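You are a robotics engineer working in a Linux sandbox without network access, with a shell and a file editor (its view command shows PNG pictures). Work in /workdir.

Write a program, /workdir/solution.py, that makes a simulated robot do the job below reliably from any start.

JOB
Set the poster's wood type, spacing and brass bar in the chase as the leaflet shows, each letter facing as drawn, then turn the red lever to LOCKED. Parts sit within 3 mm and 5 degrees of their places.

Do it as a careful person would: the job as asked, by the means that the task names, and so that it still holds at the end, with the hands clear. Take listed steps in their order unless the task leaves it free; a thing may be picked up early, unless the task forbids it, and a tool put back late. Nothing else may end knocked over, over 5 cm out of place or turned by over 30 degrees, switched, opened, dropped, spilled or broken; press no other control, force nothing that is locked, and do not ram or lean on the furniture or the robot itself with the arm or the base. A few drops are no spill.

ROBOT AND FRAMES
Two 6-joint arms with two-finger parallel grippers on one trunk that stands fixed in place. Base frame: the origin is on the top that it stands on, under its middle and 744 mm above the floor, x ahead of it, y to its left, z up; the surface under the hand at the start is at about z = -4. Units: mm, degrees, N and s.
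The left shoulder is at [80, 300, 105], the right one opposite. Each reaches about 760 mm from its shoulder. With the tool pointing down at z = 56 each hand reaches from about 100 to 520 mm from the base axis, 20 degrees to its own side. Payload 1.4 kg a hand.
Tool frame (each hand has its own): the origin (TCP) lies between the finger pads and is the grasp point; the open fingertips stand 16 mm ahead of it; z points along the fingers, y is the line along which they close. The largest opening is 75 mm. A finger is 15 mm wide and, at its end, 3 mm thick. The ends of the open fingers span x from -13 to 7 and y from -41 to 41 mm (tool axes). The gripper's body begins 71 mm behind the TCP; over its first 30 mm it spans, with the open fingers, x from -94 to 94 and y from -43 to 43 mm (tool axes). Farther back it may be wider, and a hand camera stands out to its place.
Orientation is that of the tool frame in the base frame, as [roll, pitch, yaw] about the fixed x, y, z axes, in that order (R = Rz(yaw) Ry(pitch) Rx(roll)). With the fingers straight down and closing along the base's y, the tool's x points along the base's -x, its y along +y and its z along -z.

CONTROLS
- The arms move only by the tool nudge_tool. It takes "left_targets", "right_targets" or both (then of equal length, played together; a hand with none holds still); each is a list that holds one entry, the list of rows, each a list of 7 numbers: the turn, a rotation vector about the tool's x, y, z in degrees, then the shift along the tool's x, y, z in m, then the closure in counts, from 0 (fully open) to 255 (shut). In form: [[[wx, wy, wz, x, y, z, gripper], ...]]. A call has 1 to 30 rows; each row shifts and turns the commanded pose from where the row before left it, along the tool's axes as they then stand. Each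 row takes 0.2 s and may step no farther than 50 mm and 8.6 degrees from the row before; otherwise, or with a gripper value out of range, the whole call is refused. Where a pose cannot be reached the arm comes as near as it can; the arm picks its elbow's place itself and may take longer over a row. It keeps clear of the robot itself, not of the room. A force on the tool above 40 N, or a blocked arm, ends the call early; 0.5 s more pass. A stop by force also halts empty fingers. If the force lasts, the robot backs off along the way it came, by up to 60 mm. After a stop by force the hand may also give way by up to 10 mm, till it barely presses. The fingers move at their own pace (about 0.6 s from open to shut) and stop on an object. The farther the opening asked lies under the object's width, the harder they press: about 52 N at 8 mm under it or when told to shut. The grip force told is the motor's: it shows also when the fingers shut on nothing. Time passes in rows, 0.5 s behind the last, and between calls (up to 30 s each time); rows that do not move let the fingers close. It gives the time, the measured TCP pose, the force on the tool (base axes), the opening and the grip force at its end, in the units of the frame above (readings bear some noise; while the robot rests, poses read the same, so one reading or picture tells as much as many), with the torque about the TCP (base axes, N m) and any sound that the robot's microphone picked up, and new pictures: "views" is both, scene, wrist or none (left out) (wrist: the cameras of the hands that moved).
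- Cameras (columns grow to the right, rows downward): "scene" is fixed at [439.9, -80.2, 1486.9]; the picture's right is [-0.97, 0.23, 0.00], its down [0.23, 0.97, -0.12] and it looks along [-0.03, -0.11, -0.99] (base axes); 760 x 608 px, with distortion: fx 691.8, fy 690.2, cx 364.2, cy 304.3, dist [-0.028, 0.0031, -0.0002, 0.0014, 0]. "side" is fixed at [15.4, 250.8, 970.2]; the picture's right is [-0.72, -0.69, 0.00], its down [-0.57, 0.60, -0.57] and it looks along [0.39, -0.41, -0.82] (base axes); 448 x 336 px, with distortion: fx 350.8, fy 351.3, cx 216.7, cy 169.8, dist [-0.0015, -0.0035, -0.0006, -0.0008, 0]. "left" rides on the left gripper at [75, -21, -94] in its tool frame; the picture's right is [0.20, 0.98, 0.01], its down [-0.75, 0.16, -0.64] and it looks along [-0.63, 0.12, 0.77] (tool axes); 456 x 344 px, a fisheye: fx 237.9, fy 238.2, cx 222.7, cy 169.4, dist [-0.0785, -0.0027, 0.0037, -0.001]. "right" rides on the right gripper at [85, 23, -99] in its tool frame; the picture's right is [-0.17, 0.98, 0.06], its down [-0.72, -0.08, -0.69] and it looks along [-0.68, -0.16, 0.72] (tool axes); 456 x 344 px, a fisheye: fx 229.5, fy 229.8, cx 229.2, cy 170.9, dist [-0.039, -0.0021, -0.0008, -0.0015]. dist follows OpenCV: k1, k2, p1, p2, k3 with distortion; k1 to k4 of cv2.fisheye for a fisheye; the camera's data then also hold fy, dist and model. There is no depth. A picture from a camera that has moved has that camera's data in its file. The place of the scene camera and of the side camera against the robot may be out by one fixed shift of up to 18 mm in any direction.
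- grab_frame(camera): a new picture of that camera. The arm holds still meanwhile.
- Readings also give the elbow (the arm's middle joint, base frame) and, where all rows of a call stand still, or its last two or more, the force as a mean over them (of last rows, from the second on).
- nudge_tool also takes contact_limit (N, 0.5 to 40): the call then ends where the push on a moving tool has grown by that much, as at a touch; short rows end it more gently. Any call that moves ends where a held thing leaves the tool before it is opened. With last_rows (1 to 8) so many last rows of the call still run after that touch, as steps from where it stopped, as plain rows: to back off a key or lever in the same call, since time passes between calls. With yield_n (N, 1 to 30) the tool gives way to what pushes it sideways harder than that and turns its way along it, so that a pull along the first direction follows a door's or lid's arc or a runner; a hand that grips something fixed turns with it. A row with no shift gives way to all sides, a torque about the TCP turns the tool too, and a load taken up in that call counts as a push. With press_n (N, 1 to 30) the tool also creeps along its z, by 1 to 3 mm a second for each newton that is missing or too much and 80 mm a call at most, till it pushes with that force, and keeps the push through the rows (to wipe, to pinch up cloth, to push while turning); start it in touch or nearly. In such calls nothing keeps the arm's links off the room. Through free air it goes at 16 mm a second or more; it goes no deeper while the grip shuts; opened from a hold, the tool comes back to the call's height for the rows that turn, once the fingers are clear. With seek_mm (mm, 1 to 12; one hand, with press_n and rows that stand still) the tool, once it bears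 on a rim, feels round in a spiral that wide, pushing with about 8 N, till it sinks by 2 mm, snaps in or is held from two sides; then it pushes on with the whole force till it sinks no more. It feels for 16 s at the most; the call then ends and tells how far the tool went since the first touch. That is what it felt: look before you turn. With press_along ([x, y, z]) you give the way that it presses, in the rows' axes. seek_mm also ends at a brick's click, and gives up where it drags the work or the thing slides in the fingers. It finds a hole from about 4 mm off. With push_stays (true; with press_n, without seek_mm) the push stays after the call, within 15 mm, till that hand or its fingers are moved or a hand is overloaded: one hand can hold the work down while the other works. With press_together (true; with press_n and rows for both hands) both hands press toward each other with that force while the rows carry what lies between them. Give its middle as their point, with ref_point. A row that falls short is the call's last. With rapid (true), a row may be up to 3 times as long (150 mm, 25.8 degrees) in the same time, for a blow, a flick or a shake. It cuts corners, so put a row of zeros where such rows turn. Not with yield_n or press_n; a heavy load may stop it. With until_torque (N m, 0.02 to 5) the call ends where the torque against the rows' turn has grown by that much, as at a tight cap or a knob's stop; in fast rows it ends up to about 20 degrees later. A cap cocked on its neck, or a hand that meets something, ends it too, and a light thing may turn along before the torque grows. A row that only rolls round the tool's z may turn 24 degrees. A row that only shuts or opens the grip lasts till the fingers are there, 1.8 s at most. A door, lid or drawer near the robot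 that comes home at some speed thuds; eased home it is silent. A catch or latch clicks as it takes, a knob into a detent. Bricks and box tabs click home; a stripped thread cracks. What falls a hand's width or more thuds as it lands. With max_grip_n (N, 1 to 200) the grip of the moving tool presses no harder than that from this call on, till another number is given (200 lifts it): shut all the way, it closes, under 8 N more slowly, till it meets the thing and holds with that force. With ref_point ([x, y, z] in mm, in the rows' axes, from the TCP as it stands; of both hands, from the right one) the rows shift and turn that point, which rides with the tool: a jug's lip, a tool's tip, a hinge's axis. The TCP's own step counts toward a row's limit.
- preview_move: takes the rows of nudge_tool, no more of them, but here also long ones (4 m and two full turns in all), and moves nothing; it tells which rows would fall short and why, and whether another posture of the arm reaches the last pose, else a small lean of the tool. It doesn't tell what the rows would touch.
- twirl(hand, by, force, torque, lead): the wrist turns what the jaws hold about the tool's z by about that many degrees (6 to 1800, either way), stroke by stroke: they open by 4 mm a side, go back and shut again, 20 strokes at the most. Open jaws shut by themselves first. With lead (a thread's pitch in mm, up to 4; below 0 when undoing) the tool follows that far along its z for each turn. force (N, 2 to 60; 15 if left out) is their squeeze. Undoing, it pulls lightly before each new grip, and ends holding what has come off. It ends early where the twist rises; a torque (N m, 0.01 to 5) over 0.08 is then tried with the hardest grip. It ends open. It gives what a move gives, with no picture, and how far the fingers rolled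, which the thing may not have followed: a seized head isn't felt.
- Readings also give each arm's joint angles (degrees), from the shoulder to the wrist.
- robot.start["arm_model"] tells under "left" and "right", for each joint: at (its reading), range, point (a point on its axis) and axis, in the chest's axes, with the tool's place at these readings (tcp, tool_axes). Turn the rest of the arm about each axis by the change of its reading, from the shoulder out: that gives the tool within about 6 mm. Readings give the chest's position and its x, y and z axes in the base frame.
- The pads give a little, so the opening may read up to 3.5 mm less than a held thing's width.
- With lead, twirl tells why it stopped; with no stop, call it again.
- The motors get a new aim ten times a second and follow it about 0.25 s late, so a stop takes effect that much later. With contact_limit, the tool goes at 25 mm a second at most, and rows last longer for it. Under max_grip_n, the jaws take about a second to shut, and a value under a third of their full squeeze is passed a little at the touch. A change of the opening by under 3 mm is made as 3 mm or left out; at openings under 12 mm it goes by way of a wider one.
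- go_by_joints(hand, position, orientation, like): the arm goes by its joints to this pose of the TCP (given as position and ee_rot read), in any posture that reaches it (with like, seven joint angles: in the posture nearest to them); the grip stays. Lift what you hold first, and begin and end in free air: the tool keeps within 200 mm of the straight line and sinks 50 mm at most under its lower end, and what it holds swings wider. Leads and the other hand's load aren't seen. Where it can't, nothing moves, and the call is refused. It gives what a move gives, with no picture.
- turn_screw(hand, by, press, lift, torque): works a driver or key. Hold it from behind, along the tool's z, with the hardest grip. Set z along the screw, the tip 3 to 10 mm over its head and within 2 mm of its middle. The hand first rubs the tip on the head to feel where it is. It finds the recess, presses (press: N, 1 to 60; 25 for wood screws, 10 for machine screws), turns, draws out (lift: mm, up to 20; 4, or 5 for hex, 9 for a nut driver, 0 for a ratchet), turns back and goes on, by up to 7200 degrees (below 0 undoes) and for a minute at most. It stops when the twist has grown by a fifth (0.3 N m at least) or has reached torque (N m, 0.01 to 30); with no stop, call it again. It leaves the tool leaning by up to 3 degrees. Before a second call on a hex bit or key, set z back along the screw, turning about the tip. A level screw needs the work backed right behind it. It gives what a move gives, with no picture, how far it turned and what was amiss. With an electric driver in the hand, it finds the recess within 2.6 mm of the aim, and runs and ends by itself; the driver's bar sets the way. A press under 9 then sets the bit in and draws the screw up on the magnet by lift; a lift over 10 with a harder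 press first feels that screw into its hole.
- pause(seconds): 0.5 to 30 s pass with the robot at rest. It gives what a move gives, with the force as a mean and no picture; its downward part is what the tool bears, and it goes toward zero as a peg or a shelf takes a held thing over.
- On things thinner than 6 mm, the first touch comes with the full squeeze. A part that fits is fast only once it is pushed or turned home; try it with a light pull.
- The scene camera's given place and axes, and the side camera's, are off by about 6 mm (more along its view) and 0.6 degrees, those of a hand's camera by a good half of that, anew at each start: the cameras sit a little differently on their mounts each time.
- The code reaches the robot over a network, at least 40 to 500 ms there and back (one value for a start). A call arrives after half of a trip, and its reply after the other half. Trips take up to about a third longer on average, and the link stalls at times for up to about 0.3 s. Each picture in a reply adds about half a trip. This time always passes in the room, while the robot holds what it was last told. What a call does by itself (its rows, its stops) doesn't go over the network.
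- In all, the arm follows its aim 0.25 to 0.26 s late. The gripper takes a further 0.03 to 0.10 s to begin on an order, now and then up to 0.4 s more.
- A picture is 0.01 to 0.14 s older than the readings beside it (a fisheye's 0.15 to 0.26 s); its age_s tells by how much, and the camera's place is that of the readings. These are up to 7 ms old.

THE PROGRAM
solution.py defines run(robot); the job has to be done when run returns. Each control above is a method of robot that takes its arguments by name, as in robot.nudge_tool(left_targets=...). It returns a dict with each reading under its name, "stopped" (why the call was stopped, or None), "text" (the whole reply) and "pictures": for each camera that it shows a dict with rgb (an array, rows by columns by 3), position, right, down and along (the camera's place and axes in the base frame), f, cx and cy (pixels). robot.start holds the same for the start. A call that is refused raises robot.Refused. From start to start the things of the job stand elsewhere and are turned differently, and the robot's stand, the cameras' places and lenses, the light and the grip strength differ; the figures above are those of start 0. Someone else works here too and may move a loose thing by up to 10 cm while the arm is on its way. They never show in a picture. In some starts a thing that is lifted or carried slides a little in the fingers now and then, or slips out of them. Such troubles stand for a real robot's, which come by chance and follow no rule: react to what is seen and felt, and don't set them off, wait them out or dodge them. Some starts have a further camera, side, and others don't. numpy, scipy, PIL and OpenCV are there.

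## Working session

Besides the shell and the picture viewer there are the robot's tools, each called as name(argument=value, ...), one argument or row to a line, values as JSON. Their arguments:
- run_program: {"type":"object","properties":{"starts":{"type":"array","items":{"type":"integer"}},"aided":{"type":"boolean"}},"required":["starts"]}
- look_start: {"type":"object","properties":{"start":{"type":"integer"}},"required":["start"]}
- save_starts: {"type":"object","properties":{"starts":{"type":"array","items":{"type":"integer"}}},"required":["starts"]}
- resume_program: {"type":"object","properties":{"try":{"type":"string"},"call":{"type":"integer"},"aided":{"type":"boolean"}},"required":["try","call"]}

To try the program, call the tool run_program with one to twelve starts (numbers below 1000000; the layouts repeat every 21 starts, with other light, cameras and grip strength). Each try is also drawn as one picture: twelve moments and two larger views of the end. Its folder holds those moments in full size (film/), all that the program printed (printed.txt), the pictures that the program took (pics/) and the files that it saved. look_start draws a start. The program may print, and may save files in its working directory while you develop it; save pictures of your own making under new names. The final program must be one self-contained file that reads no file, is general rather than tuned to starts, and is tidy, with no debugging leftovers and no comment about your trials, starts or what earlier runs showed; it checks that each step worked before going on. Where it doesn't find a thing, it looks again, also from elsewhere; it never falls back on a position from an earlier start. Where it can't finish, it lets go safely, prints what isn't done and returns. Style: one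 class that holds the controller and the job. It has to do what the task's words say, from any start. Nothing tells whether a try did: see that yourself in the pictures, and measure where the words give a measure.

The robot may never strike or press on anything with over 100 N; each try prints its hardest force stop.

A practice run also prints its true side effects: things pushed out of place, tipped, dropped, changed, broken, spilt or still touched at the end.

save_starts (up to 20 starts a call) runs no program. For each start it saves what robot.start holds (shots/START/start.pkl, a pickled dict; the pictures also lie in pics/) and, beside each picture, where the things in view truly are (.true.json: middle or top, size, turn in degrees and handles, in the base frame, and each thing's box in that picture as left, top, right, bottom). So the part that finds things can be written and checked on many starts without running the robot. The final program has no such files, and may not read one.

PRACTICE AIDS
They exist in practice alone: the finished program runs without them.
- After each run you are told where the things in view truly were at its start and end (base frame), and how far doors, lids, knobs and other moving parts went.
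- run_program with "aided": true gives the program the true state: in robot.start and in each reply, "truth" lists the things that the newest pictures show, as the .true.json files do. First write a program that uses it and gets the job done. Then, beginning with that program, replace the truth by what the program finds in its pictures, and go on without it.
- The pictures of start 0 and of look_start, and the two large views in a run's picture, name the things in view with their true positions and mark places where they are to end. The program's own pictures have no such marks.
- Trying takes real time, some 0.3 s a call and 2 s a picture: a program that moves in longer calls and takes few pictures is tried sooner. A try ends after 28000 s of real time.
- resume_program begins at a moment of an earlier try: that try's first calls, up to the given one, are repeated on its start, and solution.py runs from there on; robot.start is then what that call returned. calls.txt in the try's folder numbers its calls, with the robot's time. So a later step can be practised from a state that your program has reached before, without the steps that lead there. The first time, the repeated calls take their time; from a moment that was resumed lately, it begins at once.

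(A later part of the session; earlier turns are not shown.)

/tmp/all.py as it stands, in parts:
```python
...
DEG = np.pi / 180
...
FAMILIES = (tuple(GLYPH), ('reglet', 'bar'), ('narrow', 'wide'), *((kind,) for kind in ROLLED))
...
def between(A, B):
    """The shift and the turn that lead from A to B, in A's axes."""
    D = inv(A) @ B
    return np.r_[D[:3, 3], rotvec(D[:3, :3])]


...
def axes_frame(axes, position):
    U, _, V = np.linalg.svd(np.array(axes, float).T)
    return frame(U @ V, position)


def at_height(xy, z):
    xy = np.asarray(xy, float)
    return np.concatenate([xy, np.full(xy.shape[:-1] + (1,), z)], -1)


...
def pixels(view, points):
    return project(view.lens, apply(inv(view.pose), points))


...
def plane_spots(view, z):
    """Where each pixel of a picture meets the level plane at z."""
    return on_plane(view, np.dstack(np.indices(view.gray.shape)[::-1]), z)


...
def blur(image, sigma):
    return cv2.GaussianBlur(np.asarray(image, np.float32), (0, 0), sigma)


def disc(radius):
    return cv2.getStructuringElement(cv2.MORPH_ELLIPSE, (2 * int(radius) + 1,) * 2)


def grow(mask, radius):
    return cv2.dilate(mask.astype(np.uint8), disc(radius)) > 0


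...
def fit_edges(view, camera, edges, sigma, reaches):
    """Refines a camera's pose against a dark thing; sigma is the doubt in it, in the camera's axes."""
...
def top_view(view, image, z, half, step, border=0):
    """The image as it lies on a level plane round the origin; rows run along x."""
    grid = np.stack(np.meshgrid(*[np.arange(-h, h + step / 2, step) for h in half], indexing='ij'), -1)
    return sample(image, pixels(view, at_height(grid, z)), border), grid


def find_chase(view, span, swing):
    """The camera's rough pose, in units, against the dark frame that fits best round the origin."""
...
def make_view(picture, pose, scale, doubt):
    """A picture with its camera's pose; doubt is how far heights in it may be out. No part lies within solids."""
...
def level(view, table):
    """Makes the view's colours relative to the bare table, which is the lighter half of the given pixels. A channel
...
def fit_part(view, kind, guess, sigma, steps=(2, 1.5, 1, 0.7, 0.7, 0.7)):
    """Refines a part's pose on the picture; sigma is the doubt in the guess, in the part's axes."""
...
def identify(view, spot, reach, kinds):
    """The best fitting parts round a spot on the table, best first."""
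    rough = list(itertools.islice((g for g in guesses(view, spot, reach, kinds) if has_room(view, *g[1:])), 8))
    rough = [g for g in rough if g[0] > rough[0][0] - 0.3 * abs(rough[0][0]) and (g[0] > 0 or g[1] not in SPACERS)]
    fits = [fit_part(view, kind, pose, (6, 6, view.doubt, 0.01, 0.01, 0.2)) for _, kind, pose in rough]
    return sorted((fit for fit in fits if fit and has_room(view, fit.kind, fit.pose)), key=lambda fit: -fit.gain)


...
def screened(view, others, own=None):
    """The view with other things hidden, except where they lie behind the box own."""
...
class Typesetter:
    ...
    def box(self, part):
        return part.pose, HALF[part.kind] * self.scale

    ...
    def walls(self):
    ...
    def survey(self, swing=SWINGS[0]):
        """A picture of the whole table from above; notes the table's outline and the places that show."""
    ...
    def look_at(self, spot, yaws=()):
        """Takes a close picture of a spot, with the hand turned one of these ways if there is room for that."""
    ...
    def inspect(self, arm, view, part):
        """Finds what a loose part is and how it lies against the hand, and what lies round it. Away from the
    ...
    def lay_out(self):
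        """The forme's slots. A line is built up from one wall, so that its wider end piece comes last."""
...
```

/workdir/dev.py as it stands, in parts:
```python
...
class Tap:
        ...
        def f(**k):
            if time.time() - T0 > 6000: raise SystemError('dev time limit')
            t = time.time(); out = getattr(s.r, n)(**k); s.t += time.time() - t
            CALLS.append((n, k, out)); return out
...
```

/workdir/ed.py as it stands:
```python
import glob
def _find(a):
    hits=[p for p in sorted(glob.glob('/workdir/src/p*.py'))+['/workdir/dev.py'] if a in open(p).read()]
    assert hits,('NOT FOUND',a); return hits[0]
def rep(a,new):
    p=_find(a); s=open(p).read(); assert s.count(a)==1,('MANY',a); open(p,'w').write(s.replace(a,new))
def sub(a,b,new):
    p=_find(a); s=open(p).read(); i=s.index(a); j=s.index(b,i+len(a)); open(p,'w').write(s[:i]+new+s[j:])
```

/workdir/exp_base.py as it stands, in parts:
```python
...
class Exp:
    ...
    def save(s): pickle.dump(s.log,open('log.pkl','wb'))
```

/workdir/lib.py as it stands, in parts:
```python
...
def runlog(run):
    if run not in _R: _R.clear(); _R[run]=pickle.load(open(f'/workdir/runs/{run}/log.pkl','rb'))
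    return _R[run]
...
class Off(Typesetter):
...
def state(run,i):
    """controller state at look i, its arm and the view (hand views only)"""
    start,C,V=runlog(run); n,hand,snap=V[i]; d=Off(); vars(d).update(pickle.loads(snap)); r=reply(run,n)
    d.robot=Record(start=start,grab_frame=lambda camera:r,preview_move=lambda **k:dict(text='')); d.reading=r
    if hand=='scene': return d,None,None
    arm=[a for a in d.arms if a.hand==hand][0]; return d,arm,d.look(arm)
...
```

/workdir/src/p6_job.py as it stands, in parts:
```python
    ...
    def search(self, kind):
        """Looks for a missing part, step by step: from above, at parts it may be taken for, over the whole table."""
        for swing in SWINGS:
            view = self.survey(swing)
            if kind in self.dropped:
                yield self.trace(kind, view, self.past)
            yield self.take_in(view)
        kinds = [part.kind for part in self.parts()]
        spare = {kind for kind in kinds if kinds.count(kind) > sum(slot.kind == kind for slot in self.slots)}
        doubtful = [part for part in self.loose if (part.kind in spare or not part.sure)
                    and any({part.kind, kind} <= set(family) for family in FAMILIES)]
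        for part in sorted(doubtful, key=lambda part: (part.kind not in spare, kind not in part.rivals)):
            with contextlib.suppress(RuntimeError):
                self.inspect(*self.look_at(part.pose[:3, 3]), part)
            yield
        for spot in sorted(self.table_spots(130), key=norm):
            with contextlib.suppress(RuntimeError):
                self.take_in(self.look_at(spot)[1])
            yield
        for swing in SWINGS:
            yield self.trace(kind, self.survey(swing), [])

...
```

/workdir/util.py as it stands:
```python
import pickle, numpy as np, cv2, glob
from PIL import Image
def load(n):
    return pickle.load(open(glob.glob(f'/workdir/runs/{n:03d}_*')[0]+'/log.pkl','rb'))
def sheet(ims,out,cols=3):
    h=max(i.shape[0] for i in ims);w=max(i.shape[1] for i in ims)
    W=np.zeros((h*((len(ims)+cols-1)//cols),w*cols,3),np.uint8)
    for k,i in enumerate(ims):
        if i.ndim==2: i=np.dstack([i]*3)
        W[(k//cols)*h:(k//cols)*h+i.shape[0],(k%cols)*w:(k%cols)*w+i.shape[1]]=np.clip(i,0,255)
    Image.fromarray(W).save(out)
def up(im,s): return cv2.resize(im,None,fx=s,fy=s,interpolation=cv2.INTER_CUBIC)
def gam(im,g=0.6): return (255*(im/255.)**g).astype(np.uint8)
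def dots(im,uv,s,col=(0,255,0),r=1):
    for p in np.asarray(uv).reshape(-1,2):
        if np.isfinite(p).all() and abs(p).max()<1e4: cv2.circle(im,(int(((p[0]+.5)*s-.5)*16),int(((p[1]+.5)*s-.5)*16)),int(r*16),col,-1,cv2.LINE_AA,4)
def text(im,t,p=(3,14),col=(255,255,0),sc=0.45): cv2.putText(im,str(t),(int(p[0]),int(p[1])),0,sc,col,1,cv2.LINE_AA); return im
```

```bash
cd /workdir && export OMP_NUM_THREADS=1; tail -n 3 /tmp/c0 /tmp/c1; ps aux --sort=-%cpu | head -4 | cut -c1-150; for r in 036_start316 036_start119 030_start311; do grep -E "PLAN I " runs/$r/log.txt | cut -c1-60; grep -E "take_in 1[5-9] gone new .*P" runs/$r/log.txt | head -1 | grep -oE " I\([^)]*\)"; done; cat > t_sur3.py <<'E'
from lib import *
import sys,time
for run in ('036_start316','036_start119','030_start311'):
    start,C,V=runlog(run); i=[k for k,v in enumerate(V) if v[1]=='scene' and k>3][0]
    d,_,_=state(run,i); d.dropped=set(); d.shunned=[]; sv=d.survey()
    light, warmth, _ = np.moveaxis(blur(sv.tones, 2), -1, 0); st=warmth / (0.025 + 0.09 * light)
    for l in open(f'runs/{run}/log.txt'):
        w=l.split()
        if w[1:3]==['PLAN','I'] and w[3][0]=='(':
            xy=(float(w[3][1:]),float(w[4])); u=pixels(sv,at_height(xy,12)).astype(int); c=np.s_[u[1]-8:u[1]+9,u[0]-8:u[0]+9]
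            t=time.time(); print(run,xy,'seed %.2f %.2f'%(st[c].max(),(st*~grow(sv.hidden,3))[c].max()),[(f.kind,'%.0f %.2f %.2f %.2f'%(f.gain,f.misfit,f.hue_misfit,f.shown)) for f in identify(sv,at_height(xy,-5.5),28,FAMILIES[0]+FAMILIES[1])[:2]],'%.1fs'%(time.time()-t))
E
python3 t_sur3.py
```

```text
==> /tmp/c0 <==
036_start314 miss extra
036_start312 miss extra
036_start119 miss I extra

==> /tmp/c1 <==
036_start313 miss extra
036_start308 miss extra
030_start311 miss I extra
USER       PID %CPU %MEM    VSZ   RSS TTY      STAT START   TIME COMMAND
root         1  0.4  0.3  67344 15028 ?        S<Ll Jan04   6:44 /process_api --firecracker-init --addr 0.0.0.0:2024 --max-ws-buffer-size 32768 --bloc
root      5634  0.4  0.0      0     0 ?        I    Jan04   4:52 [kdamond.0]
302 PLAN I (165.8 116.8 6.0 y163.6 t0.0) ('right', 2, 0, 10,
527 PLAN I (-169.3 -149.9 6.0 y52.2 t0.0) ('right', 3, 0, -3
543 PLAN I (-1.0 -173.9 6.0 y-0.3 t0.0) ('right', 0, 0, 0, '
 I(165.8 116.8 6.0 y163.6 t0.0)
246 PLAN I (144.5 244.1 6.5 y115.4 t0.0) ('left', 2, 0, 10, 
264 PLAN I (-101.2 151.6 6.5 y149.7 t0.0) ('right', 0, 0, 0,
 I(144.5 244.1 6.5 y115.4 t0.0)
245 PLAN I (-174.4 270.0 5.7 y84.4 t0.0) ('right', 0, 0, 0, 
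491 PLAN I (-217.0 -211.5 5.7 y77.1 t0.0) ('right', 2, 0, 0,
 I(-174.4 270.0 5.7 y84.4 t0.0)
036_start316 (165.8, 116.8) seed 1.95 1.95 [('I', '51 0.02 0.15 1.00')] 2.0s
036_start316 (-169.3, -149.9) seed 3.64 3.64 [('bar', '111 0.19 0.20 1.00'), ('R', '15 0.28 1.10 1.00')] 2.1s
036_start316 (-1.0, -173.9) seed 1.91 1.91 [('R', '100 0.02 0.06 1.00'), ('R', '95 0.03 0.13 1.00')] 2.1s
036_start119 (144.5, 244.1) seed 5.14 5.14 [('bar', '604 0.01 0.01 1.00')] 2.4s
036_start119 (-101.2, 151.6) seed 0.06 0.06 [('I', '-86 4.10 20.61 1.00')] 2.1s
030_start311 (-174.4, 270.0) seed 3.91 3.91 [('bar', '144 0.15 0.14 1.00')] 2.2s
030_start311 (-217.0, -211.5) seed 3.10 0.00 [('M', '33 0.18 61.97 0.73'), ('N', '24 0.20 54.49 0.76')] 2.1s
```

```bash
cd /workdir && python3 - <<'E'
from ed import *
rep("""            with contextlib.suppress(RuntimeError):
                self.inspect(*self.look_at(part.pose[:3, 3]), part)
""","""            with contextlib.suppress(RuntimeError):
                self.inspect(*self.look_at(part.pose[:3, 3], self.random.uniform(0, 360, 3)), part)
""")
E
cat > ends.py <<'E'
import sys,glob,cv2,numpy as np,json
ims=[]
for r in sorted(glob.glob(f'runs/{sys.argv[1]}_start*')):
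    ps=sorted([p for p in glob.glob(r+'/pics/*.png') if 'left' in p or 'right' in p],key=lambda p:int(p.split('/')[-1].split('_')[0]))
    im=cv2.imread(ps[-1]); im=(255*(im/255)**.7).astype(np.uint8); cv2.putText(im,r[-3:],(5,25),0,.8,(0,255,0),2); ims.append(im)
while len(ims)%3: ims.append(ims[0]*0)
cv2.imwrite('v/a.png',np.vstack([np.hstack(ims[i:i+3]) for i in range(0,len(ims),3)]))
E
python3 ends.py 041; for r in runs/041*; do echo $r $(grep -v -E "s (nudge_tool|preview_move|grab_frame)$" $r/calls.txt | cut -c1-150 | head -3) scenes $(ls $r/pics/*scene.png | wc -l); done; python3 -c "
import cv2,glob
print(cv2.imread(glob.glob('runs/041_start324/film/11*')[0]).shape)"
```

```text
runs/041_start324 scenes 24
runs/041_start325 scenes 39
runs/041_start326 scenes 27
runs/041_start327 scenes 24
runs/041_start328 scenes 27
runs/041_start329 scenes 27
runs/041_start330 scenes 31
runs/041_start331 scenes 29
runs/041_start332 scenes 29
runs/041_start333 scenes 22
runs/041_start334 scenes 29
runs/041_start335 scenes 27
(400, 640, 3)
```

View /workdir/v/a.png

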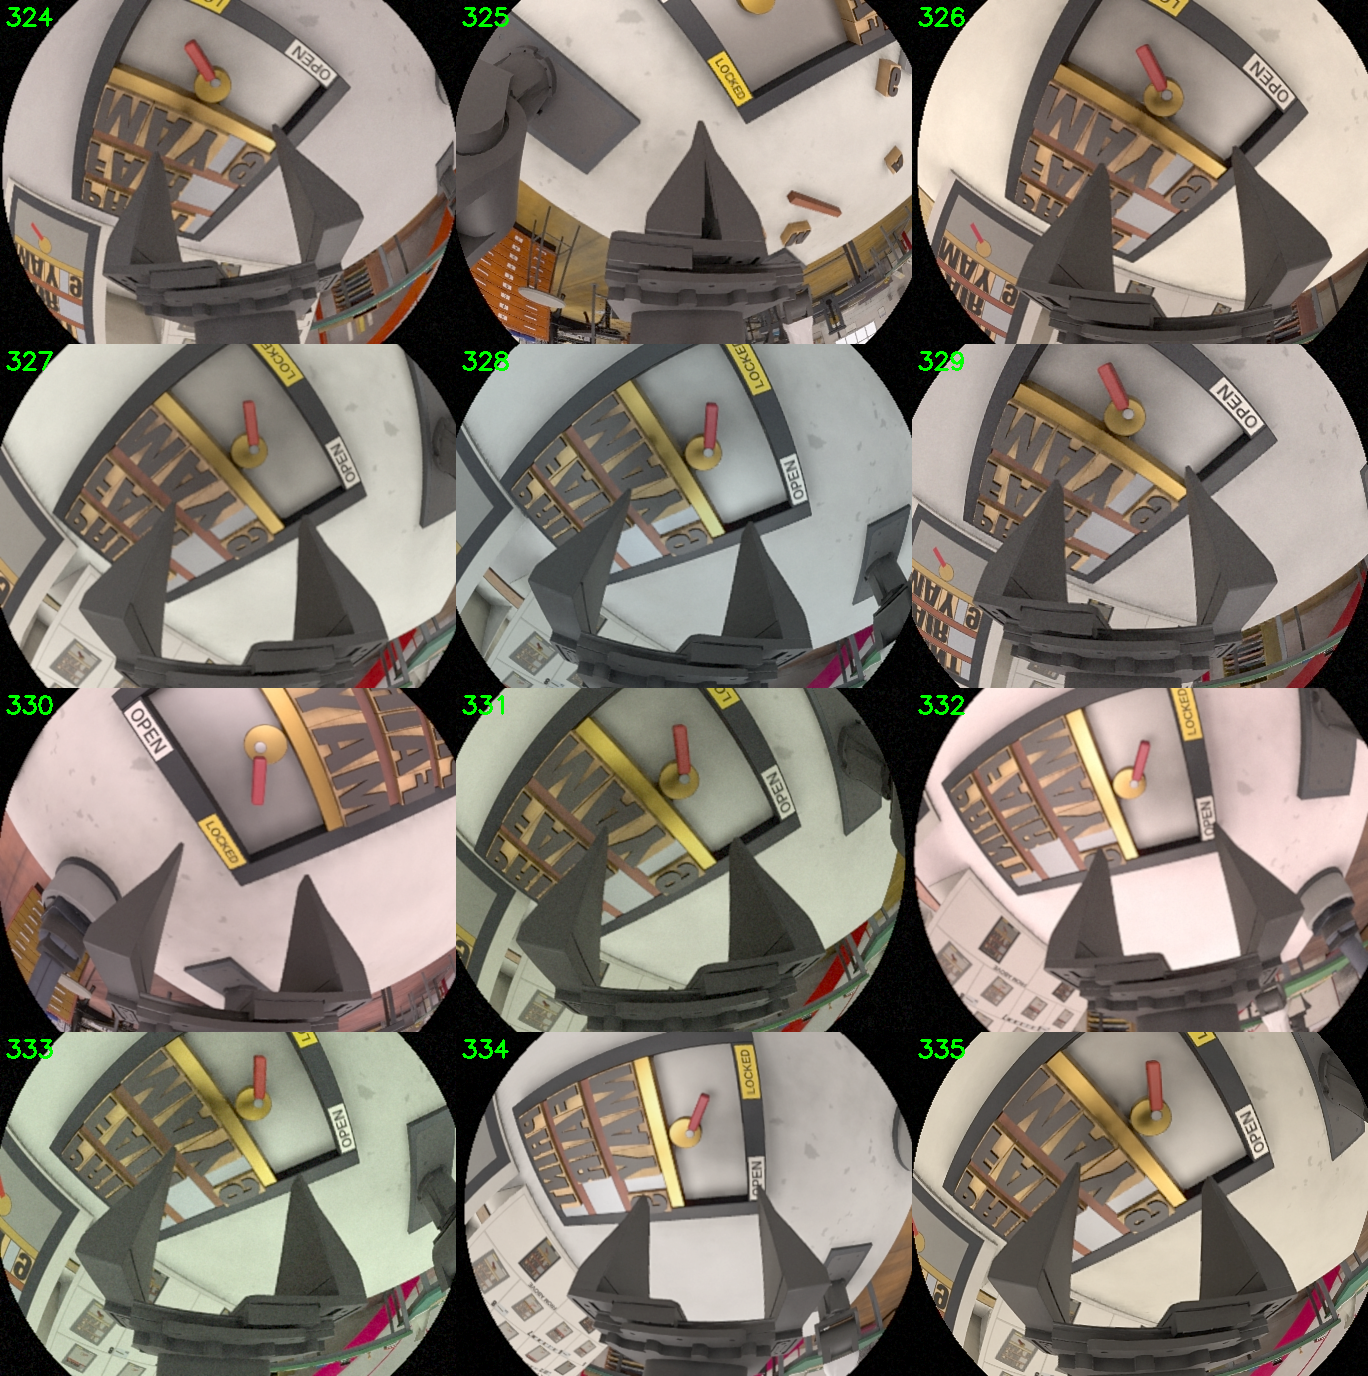

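```bash
cd /workdir && cat src/p*.py > solution.py && python3 -m py_compile solution.py && python3 chk.py 1 && cp -r src old/src_043 && cp solution.py old/solution_043.py
```

```text
unused ['__init__']
long []
```

run_program(
  starts=[336,337,338,339,340,341,342,343,344,346,359,367],
)

```text
start 336: the program ran to its end; ended at 1565 s after 793 calls; force stops 0; side effects: none; picture: runs/043_start336/film.png
truly, at the start (base frame, mm): poster letter p middle [569.0, -585.0, 8.0], turned -178.0 degrees; poster letter r middle [349.0, 126.0, 8.0], turned -49.0 degrees; poster letter i middle [199.0, -48.0, 8.0], turned 46.0 degrees; poster letter n middle [587.0, -511.0, 8.0], turned -57.0 degrees; poster letter t middle [326.0, -387.0, 8.0], turned 172.0 degrees; narrow spacing block middle [466.0, 90.0, 4.0], turned 88.0 degrees; reglet strip middle [376.0, -614.0, 4.0], turned -130.0 degrees; poster letter f middle [301.0, 171.0, 8.0], turned 124.0 degrees; poster letter a middle [303.0, -45.0, 8.0], turned -178.0 degrees; poster letter i middle [141.0, -281.0, 8.0], turned -63.0 degrees; poster letter r middle [128.0, -483.0, 8.0], turned 111.0 degrees; wide spacing block middle [126.0, -18.0, 4.0], turned 0.0 degrees; reglet strip middle [380.0, -496.0, 4.0], turned 178.0 degrees; poster letter m middle [264.0, -391.0, 8.0], turned -76.0 degrees; poster letter a middle [220.0, -712.0, 8.0], turned 159.0 degrees; poster letter y middle [222.0, 56.0, 8.0], turned -136.0 degrees
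truly, at the end (base frame, mm): poster letter p middle [463.0, -295.0, 14.0], turned -84.0 degrees; poster letter r middle [395.0, -220.0, 14.0], turned -84.0 degrees; poster letter i middle [457.0, -240.0, 14.0], turned -84.0 degrees; poster letter n middle [455.0, -214.0, 14.0], turned 96.0 degrees; poster letter t middle [451.0, -180.0, 14.0], turned -84.0 degrees; narrow spacing block middle [448.0, -155.0, 9.0], turned -84.0 degrees; reglet strip middle [367.0, -236.0, 9.0], turned 96.0 degrees; poster letter f middle [404.0, -302.0, 14.0], turned -84.0 degrees; poster letter a middle [401.0, -271.0, 14.0], turned -84.0 degrees; poster letter i middle [398.0, -244.0, 14.0], turned 96.0 degrees; poster letter r middle [460.0, -264.0, 14.0], turned -84.0 degrees; wide spacing block middle [391.0, -178.0, 9.0], turned 96.0 degrees; reglet strip middle [426.0, -231.0, 9.0], turned -84.0 degrees; poster letter m middle [344.0, -298.0, 14.0], turned -84.0 degrees; poster letter a middle [339.0, -256.0, 14.0], turned -84.0 degrees; poster letter y middle [336.0, -221.0, 14.0], turned -84.0 degrees

start 337: the program ran to its end; ended at 1511 s after 1188 calls; force stops 0; side effects: none; picture: runs/043_start337/film.png
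truly, at the start (base frame, mm): poster letter p middle [390.0, -94.0, 2.0], turned -100.0 degrees; poster letter r middle [336.0, 200.0, 2.0], turned -78.0 degrees; poster letter i middle [455.0, -106.0, 2.0], turned -17.0 degrees; poster letter n middle [426.0, -559.0, 2.0], turned -166.0 degrees; poster letter t middle [226.0, 179.0, 2.0], turned 156.0 degrees; narrow spacing block middle [37.0, -127.0, -2.0], turned 74.0 degrees; reglet strip middle [337.0, 129.0, -2.0], turned 18.0 degrees; poster letter f middle [294.0, -486.0, 2.0], turned -144.0 degrees; poster letter a middle [192.0, 63.0, 2.0], turned 22.0 degrees; poster letter i middle [122.0, -379.0, 2.0], turned -128.0 degrees; poster letter r middle [323.0, -416.0, 2.0], turned -86.0 degrees; wide spacing block middle [221.0, -669.0, -2.0], turned 135.0 degrees; reglet strip middle [246.0, -589.0, -2.0], turned -4.0 degrees; poster letter m middle [412.0, -441.0, 2.0], turned -65.0 degrees; poster letter a middle [420.0, -379.0, 2.0], turned -87.0 degrees; poster letter y middle [332.0, -43.0, 2.0], turned -29.0 degrees
truly, at the end (base frame, mm): poster letter p middle [384.0, -286.0, 7.0], turned -89.0 degrees; poster letter r middle [329.0, -213.0, 7.0], turned -89.0 degrees; poster letter i middle [329.0, -235.0, 7.0], turned 91.0 degrees; poster letter n middle [383.0, -212.0, 7.0], turned 91.0 degrees; poster letter t middle [383.0, -182.0, 7.0], turned -89.0 degrees; narrow spacing block middle [383.0, -158.0, 3.0], turned -89.0 degrees; reglet strip middle [356.0, -226.0, 3.0], turned -89.0 degrees; poster letter f middle [330.0, -289.0, 7.0], turned -89.0 degrees; poster letter a middle [275.0, -243.0, 7.0], turned -89.0 degrees; poster letter i middle [384.0, -236.0, 7.0], turned 91.0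 degrees; poster letter r middle [384.0, -258.0, 7.0], turned -89.0 degrees; wide spacing block middle [329.0, -175.0, 3.0], turned -89.0 degrees; reglet strip middle [302.0, -226.0, 3.0], turned 91.0 degrees; poster letter m middle [276.0, -280.0, 7.0], turned -89.0 degrees; poster letter a middle [330.0, -260.0, 7.0], turned -89.0 degrees; poster letter y middle [275.0, -210.0, 7.0], turned -89.0 degrees

start 338: the program ran to its end; ended at 1451 s after 833 calls; force stops 0; side effects: none; picture: runs/043_start338/film.png
truly, at the start (base frame, mm): poster letter p middle [366.0, -21.0, 3.0], turned -17.0 degrees; poster letter r middle [254.0, -19.0, 3.0], turned 5.0 degrees; poster letter i middle [149.0, 443.0, 3.0], turned 165.0 degrees; poster letter n middle [82.0, -42.0, 3.0], turned 162.0 degrees; poster letter t middle [440.0, 325.0, 3.0], turned -166.0 degrees; narrow spacing block middle [425.0, 64.0, -1.0], turned -137.0 degrees; reglet strip middle [447.0, 439.0, -1.0], turned -90.0 degrees; poster letter f middle [127.0, 192.0, 3.0], turned -110.0 degrees; poster letter a middle [305.0, -265.0, 3.0], turned 49.0 degrees; poster letter i middle [320.0, 327.0, 3.0], turned 178.0 degrees; poster letter r middle [499.0, 410.0, 3.0], turned -179.0 degrees; wide spacing block middle [341.0, 54.0, -1.0], turned 166.0 degrees; reglet strip middle [218.0, -139.0, -1.0], turned -151.0 degrees; poster letter m middle [336.0, 430.0, 3.0], turned 10.0 degrees; poster letter a middle [249.0, 47.0, 3.0], turned -125.0 degrees; poster letter y middle [305.0, 544.0, 3.0], turned 133.0 degrees
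truly, at the end (base frame, mm): poster letter p middle [407.0, 136.0, 8.0], turned -93.0 degrees; poster letter r middle [408.0, 164.0, 8.0], turned -93.0 degrees; poster letter i middle [356.0, 189.0, 8.0], turned -93.0 degrees; poster letter n middle [411.0, 209.0, 8.0], turned 87.0 degrees; poster letter t middle [412.0, 239.0, 8.0], turned -93.0 degrees; narrow spacing block middle [413.0, 261.0, 4.0], turned 87.0 degrees; reglet strip middle [383.0, 197.0, 4.0], turned 87.0 degrees; poster letter f middle [354.0, 136.0, 8.0], turned -93.0 degrees; poster letter a middle [303.0, 186.0, 8.0], turned -93.0 degrees; poster letter i middle [410.0, 186.0, 8.0], turned 87.0 degrees; poster letter r middle [357.0, 211.0, 8.0], turned -93.0 degrees; wide spacing block middle [359.0, 249.0, 4.0], turned -93.0 degrees; reglet strip middle [330.0, 200.0, 4.0], turned 87.0 degrees; poster letter m middle [301.0, 149.0, 8.0], turned -93.0 degrees; poster letter a middle [355.0, 165.0, 8.0], turned -93.0 degrees; poster letter y middle [304.0, 218.0, 8.0], turned -93.0 degrees

start 339: the program ran to its end; ended at 1334 s after 842 calls; force stops 0; side effects: none; picture: runs/043_start339/film.png
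truly, at the start (base frame, mm): poster letter p middle [327.0, 50.0, 10.0], turned -123.0 degrees; poster letter r middle [245.0, -391.0, 10.0], turned -173.0 degrees; poster letter i middle [347.0, -24.0, 10.0], turned 101.0 degrees; poster letter n middle [394.0, -682.0, 10.0], turned 35.0 degrees; poster letter t middle [314.0, 172.0, 10.0], turned -19.0 degrees; narrow spacing block middle [86.0, -495.0, 5.0], turned -48.0 degrees; reglet strip middle [227.0, -16.0, 5.0], turned 102.0 degrees; poster letter f middle [160.0, -150.0, 10.0], turned -73.0 degrees; poster letter a middle [384.0, -592.0, 10.0], turned -46.0 degrees; poster letter i middle [203.0, -554.0, 10.0], turned -33.0 degrees; poster letter r middle [343.0, -496.0, 10.0], turned -100.0 degrees; wide spacing block middle [431.0, 43.0, 5.0], turned 160.0 degrees; reglet strip middle [447.0, -494.0, 5.0], turned 90.0 degrees; poster letter m middle [378.0, -389.0, 10.0], turned -119.0 degrees; poster letter a middle [410.0, 137.0, 10.0], turned -151.0 degrees; poster letter y middle [103.0, 57.0, 10.0], turned 163.0 degrees
truly, at the end (base frame, mm): poster letter p middle [467.0, -261.0, 15.0], turned -83.0 degrees; poster letter r middle [464.0, -230.0, 15.0], turned -83.0 degrees; poster letter i middle [461.0, -207.0, 15.0], turned -83.0 degrees; poster letter n middle [458.0, -181.0, 15.0], turned -83.0 degrees; poster letter t middle [454.0, -149.0, 15.0], turned -83.0 degrees; narrow spacing block middle [339.0, -164.0, 10.0], turned -83.0 degrees; reglet strip middle [431.0, -199.0, 10.0], turned -83.0 degrees; poster letter f middle [410.0, -270.0, 15.0], turned -83.0 degrees; poster letter a middle [346.0, -226.0, 15.0], turned -83.0 degrees; poster letter i middle [403.0, -213.0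, 15.0], turned 97.0 degrees; poster letter r middle [400.0, -189.0, 15.0], turned -83.0 degrees; wide spacing block middle [396.0, -148.0, 10.0], turned -83.0 degrees; reglet strip middle [373.0, -205.0, 10.0], turned -83.0 degrees; poster letter m middle [350.0, -266.0, 15.0], turned -83.0 degrees; poster letter a middle [406.0, -239.0, 15.0], turned -83.0 degrees; poster letter y middle [342.0, -190.0, 15.0], turned -83.0 degrees

start 340: the program ran to its end; ended at 1410 s after 916 calls; force stops 0; side effects: none; picture: runs/043_start340/film.png
truly, at the start (base frame, mm): poster letter p middle [184.0, -107.0, 2.0], turned 44.0 degrees; poster letter r middle [120.0, -447.0, 2.0], turned 87.0 degrees; poster letter i middle [151.0, 105.0, 2.0], turned -137.0 degrees; poster letter n middle [301.0, -719.0, 2.0], turned -141.0 degrees; poster letter t middle [372.0, 59.0, 2.0], turned -180.0 degrees; narrow spacing block middle [164.0, -518.0, -2.0], turned -164.0 degrees; reglet strip middle [450.0, -62.0, -2.0], turned -98.0 degrees; poster letter f middle [117.0, -217.0, 2.0], turned -23.0 degrees; poster letter a middle [240.0, -461.0, 2.0], turned 80.0 degrees; poster letter i middle [367.0, 169.0, 2.0], turned -130.0 degrees; poster letter r middle [275.0, -110.0, 2.0], turned 44.0 degrees; wide spacing block middle [132.0, -598.0, -2.0], turned 34.0 degrees; reglet strip middle [353.0, -492.0, -2.0], turned 3.0 degrees; poster letter m middle [348.0, -436.0, 2.0], turned 16.0 degrees; poster letter a middle [127.0, -364.0, 2.0], turned 22.0 degrees; poster letter y middle [260.0, -396.0, 2.0], turned -80.0 degrees
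truly, at the end (base frame, mm): poster letter p middle [411.0, -320.0, 7.0], turned -89.0 degrees; poster letter r middle [358.0, -251.0, 7.0], turned -89.0 degrees; poster letter i middle [410.0, -272.0, 7.0], turned 91.0 degrees; poster letter n middle [410.0, -249.0, 7.0], turned 91.0 degrees; poster letter t middle [409.0, -220.0, 7.0], turned -89.0 degrees; narrow spacing block middle [408.0, -199.0, 3.0], turned 91.0 degrees; reglet strip middle [333.0, -264.0, 3.0], turned 91.0 degrees; poster letter f middle [360.0, -323.0, 7.0], turned -89.0 degrees; poster letter a middle [359.0, -296.0, 7.0], turned -89.0 degrees; poster letter i middle [359.0, -272.0, 7.0], turned 91.0 degrees; poster letter r middle [411.0, -293.0, 7.0], turned -89.0 degrees; wide spacing block middle [357.0, -215.0, 3.0], turned -89.0 degrees; reglet strip middle [384.0, -262.0, 3.0], turned -89.0 degrees; poster letter m middle [309.0, -315.0, 7.0], turned -89.0 degrees; poster letter a middle [308.0, -280.0, 7.0], turned -89.0 degrees; poster letter y middle [307.0, -248.0, 7.0], turned -89.0 degrees

start 341: the program ran to its end; ended at 1879 s after 1311 calls; force stops 0; side effects: none; picture: runs/043_start341/film.png
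truly, at the start (base frame, mm): poster letter p middle [96.0, -7.0, 11.0], turned 169.0 degrees; poster letter r middle [491.0, -328.0, 11.0], turned 8.0 degrees; poster letter i middle [396.0, -188.0, 11.0], turned -10.0 degrees; poster letter n middle [326.0, -281.0, 11.0], turned 63.0 degrees; poster letter t middle [267.0, -251.0, 11.0], turned 164.0 degrees; narrow spacing block middle [333.0, -196.0, 7.0], turned -168.0 degrees; reglet strip middle [267.0, -496.0, 7.0], turned -61.0 degrees; poster letter f middle [370.0, 145.0, 11.0], turned 136.0 degrees; poster letter a middle [397.0, -325.0, 11.0], turned -65.0 degrees; poster letter i middle [184.0, 66.0, 11.0], turned 150.0 degrees; poster letter r middle [220.0, 246.0, 11.0], turned 46.0 degrees; wide spacing block middle [210.0, 168.0, 7.0], turned 178.0 degrees; reglet strip middle [340.0, -479.0, 7.0], turned 96.0 degrees; poster letter m middle [314.0, -339.0, 11.0], turned 47.0 degrees; poster letter a middle [191.0, 332.0, 11.0], turned -161.0 degrees; poster letter y middle [37.0, 132.0, 11.0], turned -148.0 degrees
truly, at the end (base frame, mm): poster letter p middle [414.0, -99.0, 16.0], turned -83.0 degrees; poster letter r middle [352.0, -33.0, 16.0], turned -83.0 degrees; poster letter i middle [408.0, -50.0, 16.0], turned 97.0 degrees; poster letter n middle [405.0, -26.0, 16.0], turned 97.0 degrees; poster letter t middle [402.0, 3.0, 16.0], turned -83.0 degrees; narrow spacing block middle [399.0, 27.0, 12.0], turned -83.0 degrees; reglet strip middle [327.0, -49.0, 12.0], turned 97.0 degrees; poster letter f middle [361.0, -107.0, 16.0], turned -83.0 degrees; poster letter a middle [357.0, -79.0, 16.0], turned -83.0 degrees; poster letter i middle [354.0, -55.0, 16.0], turned 97.0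 degrees; poster letter r middle [411.0, -72.0, 16.0], turned -83.0 degrees; wide spacing block middle [347.0, 5.0, 12.0], turned 97.0 degrees; reglet strip middle [380.0, -42.0, 12.0], turned -83.0 degrees; poster letter m middle [306.0, -105.0, 16.0], turned -83.0 degrees; poster letter a middle [302.0, -68.0, 16.0], turned -83.0 degrees; poster letter y middle [298.0, -36.0, 16.0], turned -83.0 degrees

start 342: the program ran to its end; ended at 1449 s after 933 calls; force stops 0; side effects: none; picture: runs/043_start342/film.png
truly, at the start (base frame, mm): poster letter p middle [100.0, 172.0, 10.0], turned 147.0 degrees; poster letter r middle [273.0, 59.0, 10.0], turned 38.0 degrees; poster letter i middle [210.0, -317.0, 10.0], turned -29.0 degrees; poster letter n middle [258.0, -555.0, 10.0], turned 43.0 degrees; poster letter t middle [103.0, 98.0, 10.0], turned 53.0 degrees; narrow spacing block middle [123.0, -123.0, 5.0], turned -176.0 degrees; reglet strip middle [423.0, 98.0, 5.0], turned -87.0 degrees; poster letter f middle [359.0, -310.0, 10.0], turned -79.0 degrees; poster letter a middle [402.0, 233.0, 10.0], turned 170.0 degrees; poster letter i middle [94.0, -67.0, 10.0], turned -56.0 degrees; poster letter r middle [296.0, -386.0, 10.0], turned 150.0 degrees; wide spacing block middle [203.0, 245.0, 5.0], turned -108.0 degrees; reglet strip middle [144.0, -571.0, 5.0], turned -86.0 degrees; poster letter m middle [155.0, -297.0, 10.0], turned -3.0 degrees; poster letter a middle [318.0, -522.0, 10.0], turned 148.0 degrees; poster letter y middle [345.0, 4.0, 10.0], turned 88.0 degrees
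truly, at the end (base frame, mm): poster letter p middle [422.0, -229.0, 15.0], turned -91.0 degrees; poster letter r middle [423.0, -198.0, 15.0], turned -91.0 degrees; poster letter i middle [423.0, -174.0, 15.0], turned 89.0 degrees; poster letter n middle [424.0, -148.0, 15.0], turned -91.0 degrees; poster letter t middle [424.0, -115.0, 15.0], turned -91.0 degrees; narrow spacing block middle [425.0, -88.0, 11.0], turned -91.0 degrees; reglet strip middle [394.0, -162.0, 11.0], turned 89.0 degrees; poster letter f middle [362.0, -229.0, 15.0], turned -91.0 degrees; poster letter a middle [304.0, -177.0, 15.0], turned -91.0 degrees; poster letter i middle [364.0, -171.0, 15.0], turned 89.0 degrees; poster letter r middle [364.0, -147.0, 15.0], turned -91.0 degrees; wide spacing block middle [365.0, -105.0, 11.0], turned 89.0 degrees; reglet strip middle [334.0, -160.0, 11.0], turned 89.0 degrees; poster letter m middle [303.0, -218.0, 15.0], turned -91.0 degrees; poster letter a middle [363.0, -198.0, 15.0], turned -91.0 degrees; poster letter y middle [305.0, -141.0, 15.0], turned -91.0 degrees

start 343: the program ran to its end; ended at 1644 s after 892 calls; force stops 0; side effects: none; picture: runs/043_start343/film.png
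truly, at the start (base frame, mm): poster letter p middle [141.0, -169.0, 12.0], turned 53.0 degrees; poster letter r middle [184.0, -22.0, 12.0], turned 50.0 degrees; poster letter i middle [615.0, -470.0, 12.0], turned -123.0 degrees; poster letter n middle [425.0, 39.0, 12.0], turned 159.0 degrees; poster letter t middle [132.0, -631.0, 12.0], turned 69.0 degrees; narrow spacing block middle [394.0, -507.0, 7.0], turned 98.0 degrees; reglet strip middle [121.0, 144.0, 7.0], turned 89.0 degrees; poster letter f middle [356.0, 26.0, 12.0], turned -111.0 degrees; poster letter a middle [203.0, -461.0, 12.0], turned 95.0 degrees; poster letter i middle [244.0, -92.0, 12.0], turned 55.0 degrees; poster letter r middle [274.0, -614.0, 12.0], turned 65.0 degrees; wide spacing block middle [207.0, -390.0, 7.0], turned -35.0 degrees; reglet strip middle [290.0, -439.0, 7.0], turned 114.0 degrees; poster letter m middle [504.0, -538.0, 12.0], turned 33.0 degrees; poster letter a middle [365.0, 131.0, 12.0], turned -10.0 degrees; poster letter y middle [386.0, -43.0, 12.0], turned -147.0 degrees
truly, at the end (base frame, mm): poster letter p middle [434.0, -279.0, 17.0], turned -84.0 degrees; poster letter r middle [430.0, -250.0, 17.0], turned -84.0 degrees; poster letter i middle [372.0, -233.0, 17.0], turned 96.0 degrees; poster letter n middle [425.0, -202.0, 17.0], turned -84.0 degrees; poster letter t middle [422.0, -171.0, 17.0], turned -84.0 degrees; narrow spacing block middle [310.0, -186.0, 13.0], turned 96.0 degrees; reglet strip middle [343.0, -226.0, 13.0], turned -84.0 degrees; poster letter f middle [378.0, -288.0, 17.0], turned -84.0 degrees; poster letter a middle [374.0, -258.0, 17.0], turned -84.0 degrees; poster letter i middle [428.0, -227.0, 17.0],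 turned -84.0 degrees; poster letter r middle [369.0, -210.0, 17.0], turned -84.0 degrees; wide spacing block middle [365.0, -170.0, 13.0], turned 96.0 degrees; reglet strip middle [399.0, -220.0, 13.0], turned -84.0 degrees; poster letter m middle [321.0, -285.0, 17.0], turned -84.0 degrees; poster letter a middle [316.0, -246.0, 17.0], turned -84.0 degrees; poster letter y middle [313.0, -212.0, 17.0], turned -84.0 degrees

start 344: the program ran to its end; ended at 1427 s after 963 calls; force stops 0; side effects: none; picture: runs/043_start344/film.png
truly, at the start (base frame, mm): poster letter p middle [307.0, 252.0, 6.0], turned 27.0 degrees; poster letter r middle [214.0, -129.0, 6.0], turned -139.0 degrees; poster letter i middle [459.0, -114.0, 6.0], turned -78.0 degrees; poster letter n middle [87.0, 31.0, 6.0], turned 16.0 degrees; poster letter t middle [145.0, 232.0, 6.0], turned 120.0 degrees; narrow spacing block middle [172.0, -17.0, 2.0], turned 50.0 degrees; reglet strip middle [396.0, 321.0, 2.0], turned 154.0 degrees; poster letter f middle [484.0, 120.0, 6.0], turned -5.0 degrees; poster letter a middle [127.0, -181.0, 6.0], turned 157.0 degrees; poster letter i middle [167.0, 134.0, 6.0], turned 35.0 degrees; poster letter r middle [259.0, 382.0, 6.0], turned 34.0 degrees; wide spacing block middle [387.0, 454.0, 2.0], turned 117.0 degrees; reglet strip middle [222.0, -373.0, 2.0], turned -175.0 degrees; poster letter m middle [212.0, -215.0, 6.0], turned 154.0 degrees; poster letter a middle [379.0, -68.0, 6.0], turned -35.0 degrees; poster letter y middle [278.0, -114.0, 6.0], turned -17.0 degrees
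truly, at the end (base frame, mm): poster letter p middle [414.0, 48.0, 10.0], turned -92.0 degrees; poster letter r middle [415.0, 75.0, 10.0], turned -92.0 degrees; poster letter i middle [364.0, 98.0, 10.0], turned -92.0 degrees; poster letter n middle [416.0, 118.0, 10.0], turned 88.0 degrees; poster letter t middle [417.0, 147.0, 10.0], turned -92.0 degrees; narrow spacing block middle [418.0, 169.0, 6.0], turned -92.0 degrees; reglet strip middle [390.0, 106.0, 6.0], turned -92.0 degrees; poster letter f middle [363.0, 47.0, 10.0], turned -92.0 degrees; poster letter a middle [312.0, 93.0, 10.0], turned -92.0 degrees; poster letter i middle [416.0, 96.0, 10.0], turned -92.0 degrees; poster letter r middle [365.0, 119.0, 10.0], turned -92.0 degrees; wide spacing block middle [366.0, 156.0, 6.0], turned -92.0 degrees; reglet strip middle [338.0, 107.0, 6.0], turned -92.0 degrees; poster letter m middle [311.0, 57.0, 10.0], turned -92.0 degrees; poster letter a middle [363.0, 75.0, 10.0], turned -92.0 degrees; poster letter y middle [313.0, 125.0, 10.0], turned -92.0 degrees

start 346: the program ran to its end; ended at 1256 s after 812 calls; force stops 0; side effects: none; picture: runs/043_start346/film.png
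truly, at the start (base frame, mm): poster letter p middle [325.0, -252.0, 5.0], turned -179.0 degrees; poster letter r middle [392.0, 475.0, 5.0], turned -51.0 degrees; poster letter i middle [391.0, -55.0, 5.0], turned 111.0 degrees; poster letter n middle [143.0, 276.0, 5.0], turned -123.0 degrees; poster letter t middle [270.0, 500.0, 5.0], turned -144.0 degrees; narrow spacing block middle [320.0, -40.0, 1.0], turned -180.0 degrees; reglet strip middle [197.0, -91.0, 1.0], turned 114.0 degrees; poster letter f middle [461.0, 586.0, 5.0], turned -49.0 degrees; poster letter a middle [373.0, -121.0, 5.0], turned -163.0 degrees; poster letter i middle [494.0, 324.0, 5.0], turned -3.0 degrees; poster letter r middle [296.0, 378.0, 5.0], turned -140.0 degrees; wide spacing block middle [432.0, 62.0, 1.0], turned 141.0 degrees; reglet strip middle [85.0, 100.0, 1.0], turned 1.0 degrees; poster letter m middle [138.0, -130.0, 5.0], turned 138.0 degrees; poster letter a middle [366.0, 397.0, 5.0], turned 106.0 degrees; poster letter y middle [79.0, -76.0, 5.0], turned -27.0 degrees
truly, at the end (base frame, mm): poster letter p middle [405.0, 144.0, 10.0], turned -95.0 degrees; poster letter r middle [356.0, 225.0, 10.0], turned -95.0 degrees; poster letter i middle [354.0, 202.0, 10.0], turned -95.0 degrees; poster letter n middle [411.0, 220.0, 10.0], turned 85.0 degrees; poster letter t middle [414.0, 251.0, 10.0], turned -95.0 degrees; narrow spacing block middle [416.0, 274.0, 6.0], turned 85.0 degrees; reglet strip middle [327.0, 213.0, 6.0], turned -95.0 degrees; poster letter f middle [349.0, 146.0, 10.0], turned -95.0 degrees; poster letter a middle [298.0, 199.0, 10.0], turned -95.0 degrees; poster letter i middle [409.0, 196.0, 10.0], turned -95.0 degrees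; poster letter r middle [407.0, 173.0, 10.0], turned -95.0 degrees; wide spacing block middle [359.0, 264.0, 6.0], turned -95.0 degrees; reglet strip middle [382.0, 208.0, 6.0], turned -95.0 degrees; poster letter m middle [294.0, 160.0, 10.0], turned -95.0 degrees; poster letter a middle [352.0, 176.0, 10.0], turned -95.0 degrees; poster letter y middle [301.0, 233.0, 10.0], turned -95.0 degrees

start 359: the program ran to its end; ended at 1422 s after 872 calls; force stops 0; side effects: none; picture: runs/043_start359/film.png
truly, at the start (base frame, mm): poster letter p middle [366.0, -21.0, 3.0], turned -17.0 degrees; poster letter r middle [254.0, -19.0, 3.0], turned 5.0 degrees; poster letter i middle [149.0, 443.0, 3.0], turned 165.0 degrees; poster letter n middle [82.0, -42.0, 3.0], turned 162.0 degrees; poster letter t middle [440.0, 325.0, 3.0], turned -166.0 degrees; narrow spacing block middle [425.0, 64.0, -1.0], turned -137.0 degrees; reglet strip middle [447.0, 439.0, -1.0], turned -90.0 degrees; poster letter f middle [127.0, 192.0, 3.0], turned -110.0 degrees; poster letter a middle [305.0, -265.0, 3.0], turned 49.0 degrees; poster letter i middle [320.0, 327.0, 3.0], turned 178.0 degrees; poster letter r middle [499.0, 410.0, 3.0], turned -179.0 degrees; wide spacing block middle [341.0, 54.0, -1.0], turned 166.0 degrees; reglet strip middle [218.0, -139.0, -1.0], turned -151.0 degrees; poster letter m middle [336.0, 430.0, 3.0], turned 10.0 degrees; poster letter a middle [249.0, 47.0, 3.0], turned -125.0 degrees; poster letter y middle [305.0, 544.0, 3.0], turned 133.0 degrees
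truly, at the end (base frame, mm): poster letter p middle [407.0, 136.0, 8.0], turned -93.0 degrees; poster letter r middle [357.0, 211.0, 8.0], turned -93.0 degrees; poster letter i middle [356.0, 189.0, 8.0], turned -93.0 degrees; poster letter n middle [411.0, 209.0, 8.0], turned 87.0 degrees; poster letter t middle [412.0, 239.0, 8.0], turned -93.0 degrees; narrow spacing block middle [413.0, 261.0, 4.0], turned 87.0 degrees; reglet strip middle [383.0, 198.0, 4.0], turned 87.0 degrees; poster letter f middle [354.0, 136.0, 8.0], turned -93.0 degrees; poster letter a middle [303.0, 186.0, 8.0], turned -93.0 degrees; poster letter i middle [410.0, 186.0, 8.0], turned 87.0 degrees; poster letter r middle [408.0, 164.0, 8.0], turned -93.0 degrees; wide spacing block middle [359.0, 249.0, 4.0], turned -93.0 degrees; reglet strip middle [330.0, 200.0, 4.0], turned 87.0 degrees; poster letter m middle [301.0, 148.0, 8.0], turned -93.0 degrees; poster letter a middle [355.0, 165.0, 8.0], turned -93.0 degrees; poster letter y middle [304.0, 218.0, 8.0], turned -93.0 degrees

start 367: the program ran to its end; ended at 1530 s after 792 calls; force stops 0; side effects: none; picture: runs/043_start367/film.png
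truly, at the start (base frame, mm): poster letter p middle [325.0, -252.0, 5.0], turned -179.0 degrees; poster letter r middle [392.0, 475.0, 5.0], turned -51.0 degrees; poster letter i middle [391.0, -55.0, 5.0], turned 111.0 degrees; poster letter n middle [143.0, 276.0, 5.0], turned -123.0 degrees; poster letter t middle [270.0, 500.0, 5.0], turned -144.0 degrees; narrow spacing block middle [320.0, -40.0, 1.0], turned -180.0 degrees; reglet strip middle [197.0, -91.0, 1.0], turned 114.0 degrees; poster letter f middle [461.0, 586.0, 5.0], turned -49.0 degrees; poster letter a middle [373.0, -121.0, 5.0], turned -163.0 degrees; poster letter i middle [494.0, 324.0, 5.0], turned -3.0 degrees; poster letter r middle [296.0, 378.0, 5.0], turned -140.0 degrees; wide spacing block middle [432.0, 62.0, 1.0], turned 141.0 degrees; reglet strip middle [85.0, 100.0, 1.0], turned 1.0 degrees; poster letter m middle [138.0, -130.0, 5.0], turned 138.0 degrees; poster letter a middle [366.0, 397.0, 5.0], turned 106.0 degrees; poster letter y middle [79.0, -76.0, 5.0], turned -27.0 degrees
truly, at the end (base frame, mm): poster letter p middle [405.0, 144.0, 10.0], turned -95.0 degrees; poster letter r middle [356.0, 224.0, 10.0], turned -95.0 degrees; poster letter i middle [354.0, 201.0, 10.0], turned -95.0 degrees; poster letter n middle [411.0, 220.0, 10.0], turned 85.0 degrees; poster letter t middle [414.0, 251.0, 10.0], turned -95.0 degrees; narrow spacing block middle [416.0, 274.0, 6.0], turned 85.0 degrees; reglet strip middle [327.0, 213.0, 6.0], turned -95.0 degrees; poster letter f middle [349.0, 146.0, 10.0], turned -95.0 degrees; poster letter a middle [298.0, 199.0, 10.0], turned -95.0 degrees; poster letter i middle [409.0, 196.0, 10.0], turned -95.0 degrees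; poster letter r middle [407.0, 173.0, 10.0], turned -95.0 degrees; wide spacing block middle [359.0, 264.0, 6.0], turned -95.0 degrees; reglet strip middle [382.0, 208.0, 6.0], turned -95.0 degrees; poster letter m middle [294.0, 160.0, 10.0], turned -95.0 degrees; poster letter a middle [352.0, 176.0, 10.0], turned -95.0 degrees; poster letter y middle [301.0, 234.0, 10.0], turned -95.0 degrees
```

```bash
cd /workdir && export OMP_NUM_THREADS=1 && python3 ends.py 043; wc -c runs/043*/printed.txt | tail -1; cat > t_end.py <<'E'
from lib import *
from PIL import Image
import json,sys
d=Off(); d.scale=1.; d.lines=[]; d.slots=[]; d.lay_out(); tops=[]
for r in sorted(glob.glob('runs/043_start*')):
    ps=sorted([p for p in glob.glob(r+'/pics/*.png') if 'left' in p or 'right' in p],key=lambda p:int(p.split('/')[-1].split('_')[0]))
    res={}; best=(-1,None)
    for p in ps[-4:]:
        j=json.load(open(p[:-3]+'json')); j['rgb']=np.array(Image.open(p).convert('RGB'))
        cam=axes_frame([j[k] for k in ('right','down','along')],j['position']); cam[:2,3]=0
        v=make_view(j,cam,1.,.5); level(v,~v.hidden&(norm(plane_spots(v,0)-cam[:3,3],axis=-1)<450))
        f=fit_edges(v,find_chase(v,200,15),chase_edges,[20]*3+[.08]*3,(20,12,8,4,3,2))
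        if f.hits<60: continue
        v.pose=f.pose; c=v.rgb; dark=(v.gray<.42)&(np.abs(v.tones[...,1])<.1); dark=cv2.morphologyEx(dark.astype(np.uint8),cv2.MORPH_OPEN,disc(1))
        for n,s in enumerate(d.slots):
            if s.kind not in ('9','narrow','bar'): continue
            if s.kind=='bar' and p not in ps[-3:]: continue
            own=screened(v,d.walls()+[d.box(o) for o in d.slots if o is not s],d.box(s))
            a=fit_part(own,s.kind,s.pose,(3,3,.5,.01,.01,.1))
            if a and a.shown>.5 and a.misfit<res.get(n,(9,))[0]:
                m=between(s.pose,a.pose); t='%s %.1fmm %.1fdeg (%.2f)'%(s.kind,norm(m[:2]),m[5]/DEG,a.misfit)
                if s.kind=='9':
                    best=(0,top_view(v,v.image,21,(130,95),.6)[0][::-1,::-1])
                res[n]=(a.misfit,t)
    print(r[-3:],'; '.join(t for _,t in res.values()),flush=True)
    if best[1] is not None:
        im=np.ascontiguousarray((255*np.clip(best[1],0,1)**.8).astype(np.uint8)); text(im,r[-3:],(5,15),(255,0,0)); tops.append(im)
while len(tops)%4: tops.append(tops[0]*0)
Image.fromarray(np.vstack([np.hstack(tops[i:i+4]) for i in range(0,len(tops),4)])).save('v/b.png')
E
python3 t_end.py
```

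```text
0 total
336 9 0.1mm 0.7deg (0.12); bar 4.5mm 0.1deg (0.10)
337 9 0.8mm 0.8deg (0.08); bar 0.1mm 0.3deg (0.04)
338 9 0.9mm 1.8deg (0.09); bar 1.8mm 0.0deg (0.09)
339 9 1.2mm 0.5deg (0.07); bar 1.0mm 0.1deg (0.07)
340 9 0.2mm 0.8deg (0.05); bar 3.0mm 0.2deg (0.04)
341 9 1.7mm -2.0deg (0.04); bar 0.6mm -0.1deg (0.06)
342 9 3.3mm 1.4deg (0.13); bar 1.4mm 0.3deg (0.07)
343 9 1.5mm 2.0deg (0.09); bar 6.2mm 0.2deg (0.12)
344 9 0.3mm -1.0deg (0.03); bar 4.0mm 0.5deg (0.10)
346 9 1.1mm 1.6deg (0.08); bar 1.7mm -0.0deg (0.08)
359 9 1.2mm 1.0deg (0.08); bar 2.1mm 0.0deg (0.04)
367 9 1.0mm 1.3deg (0.08); bar 1.5mm -0.1deg (0.11)
```

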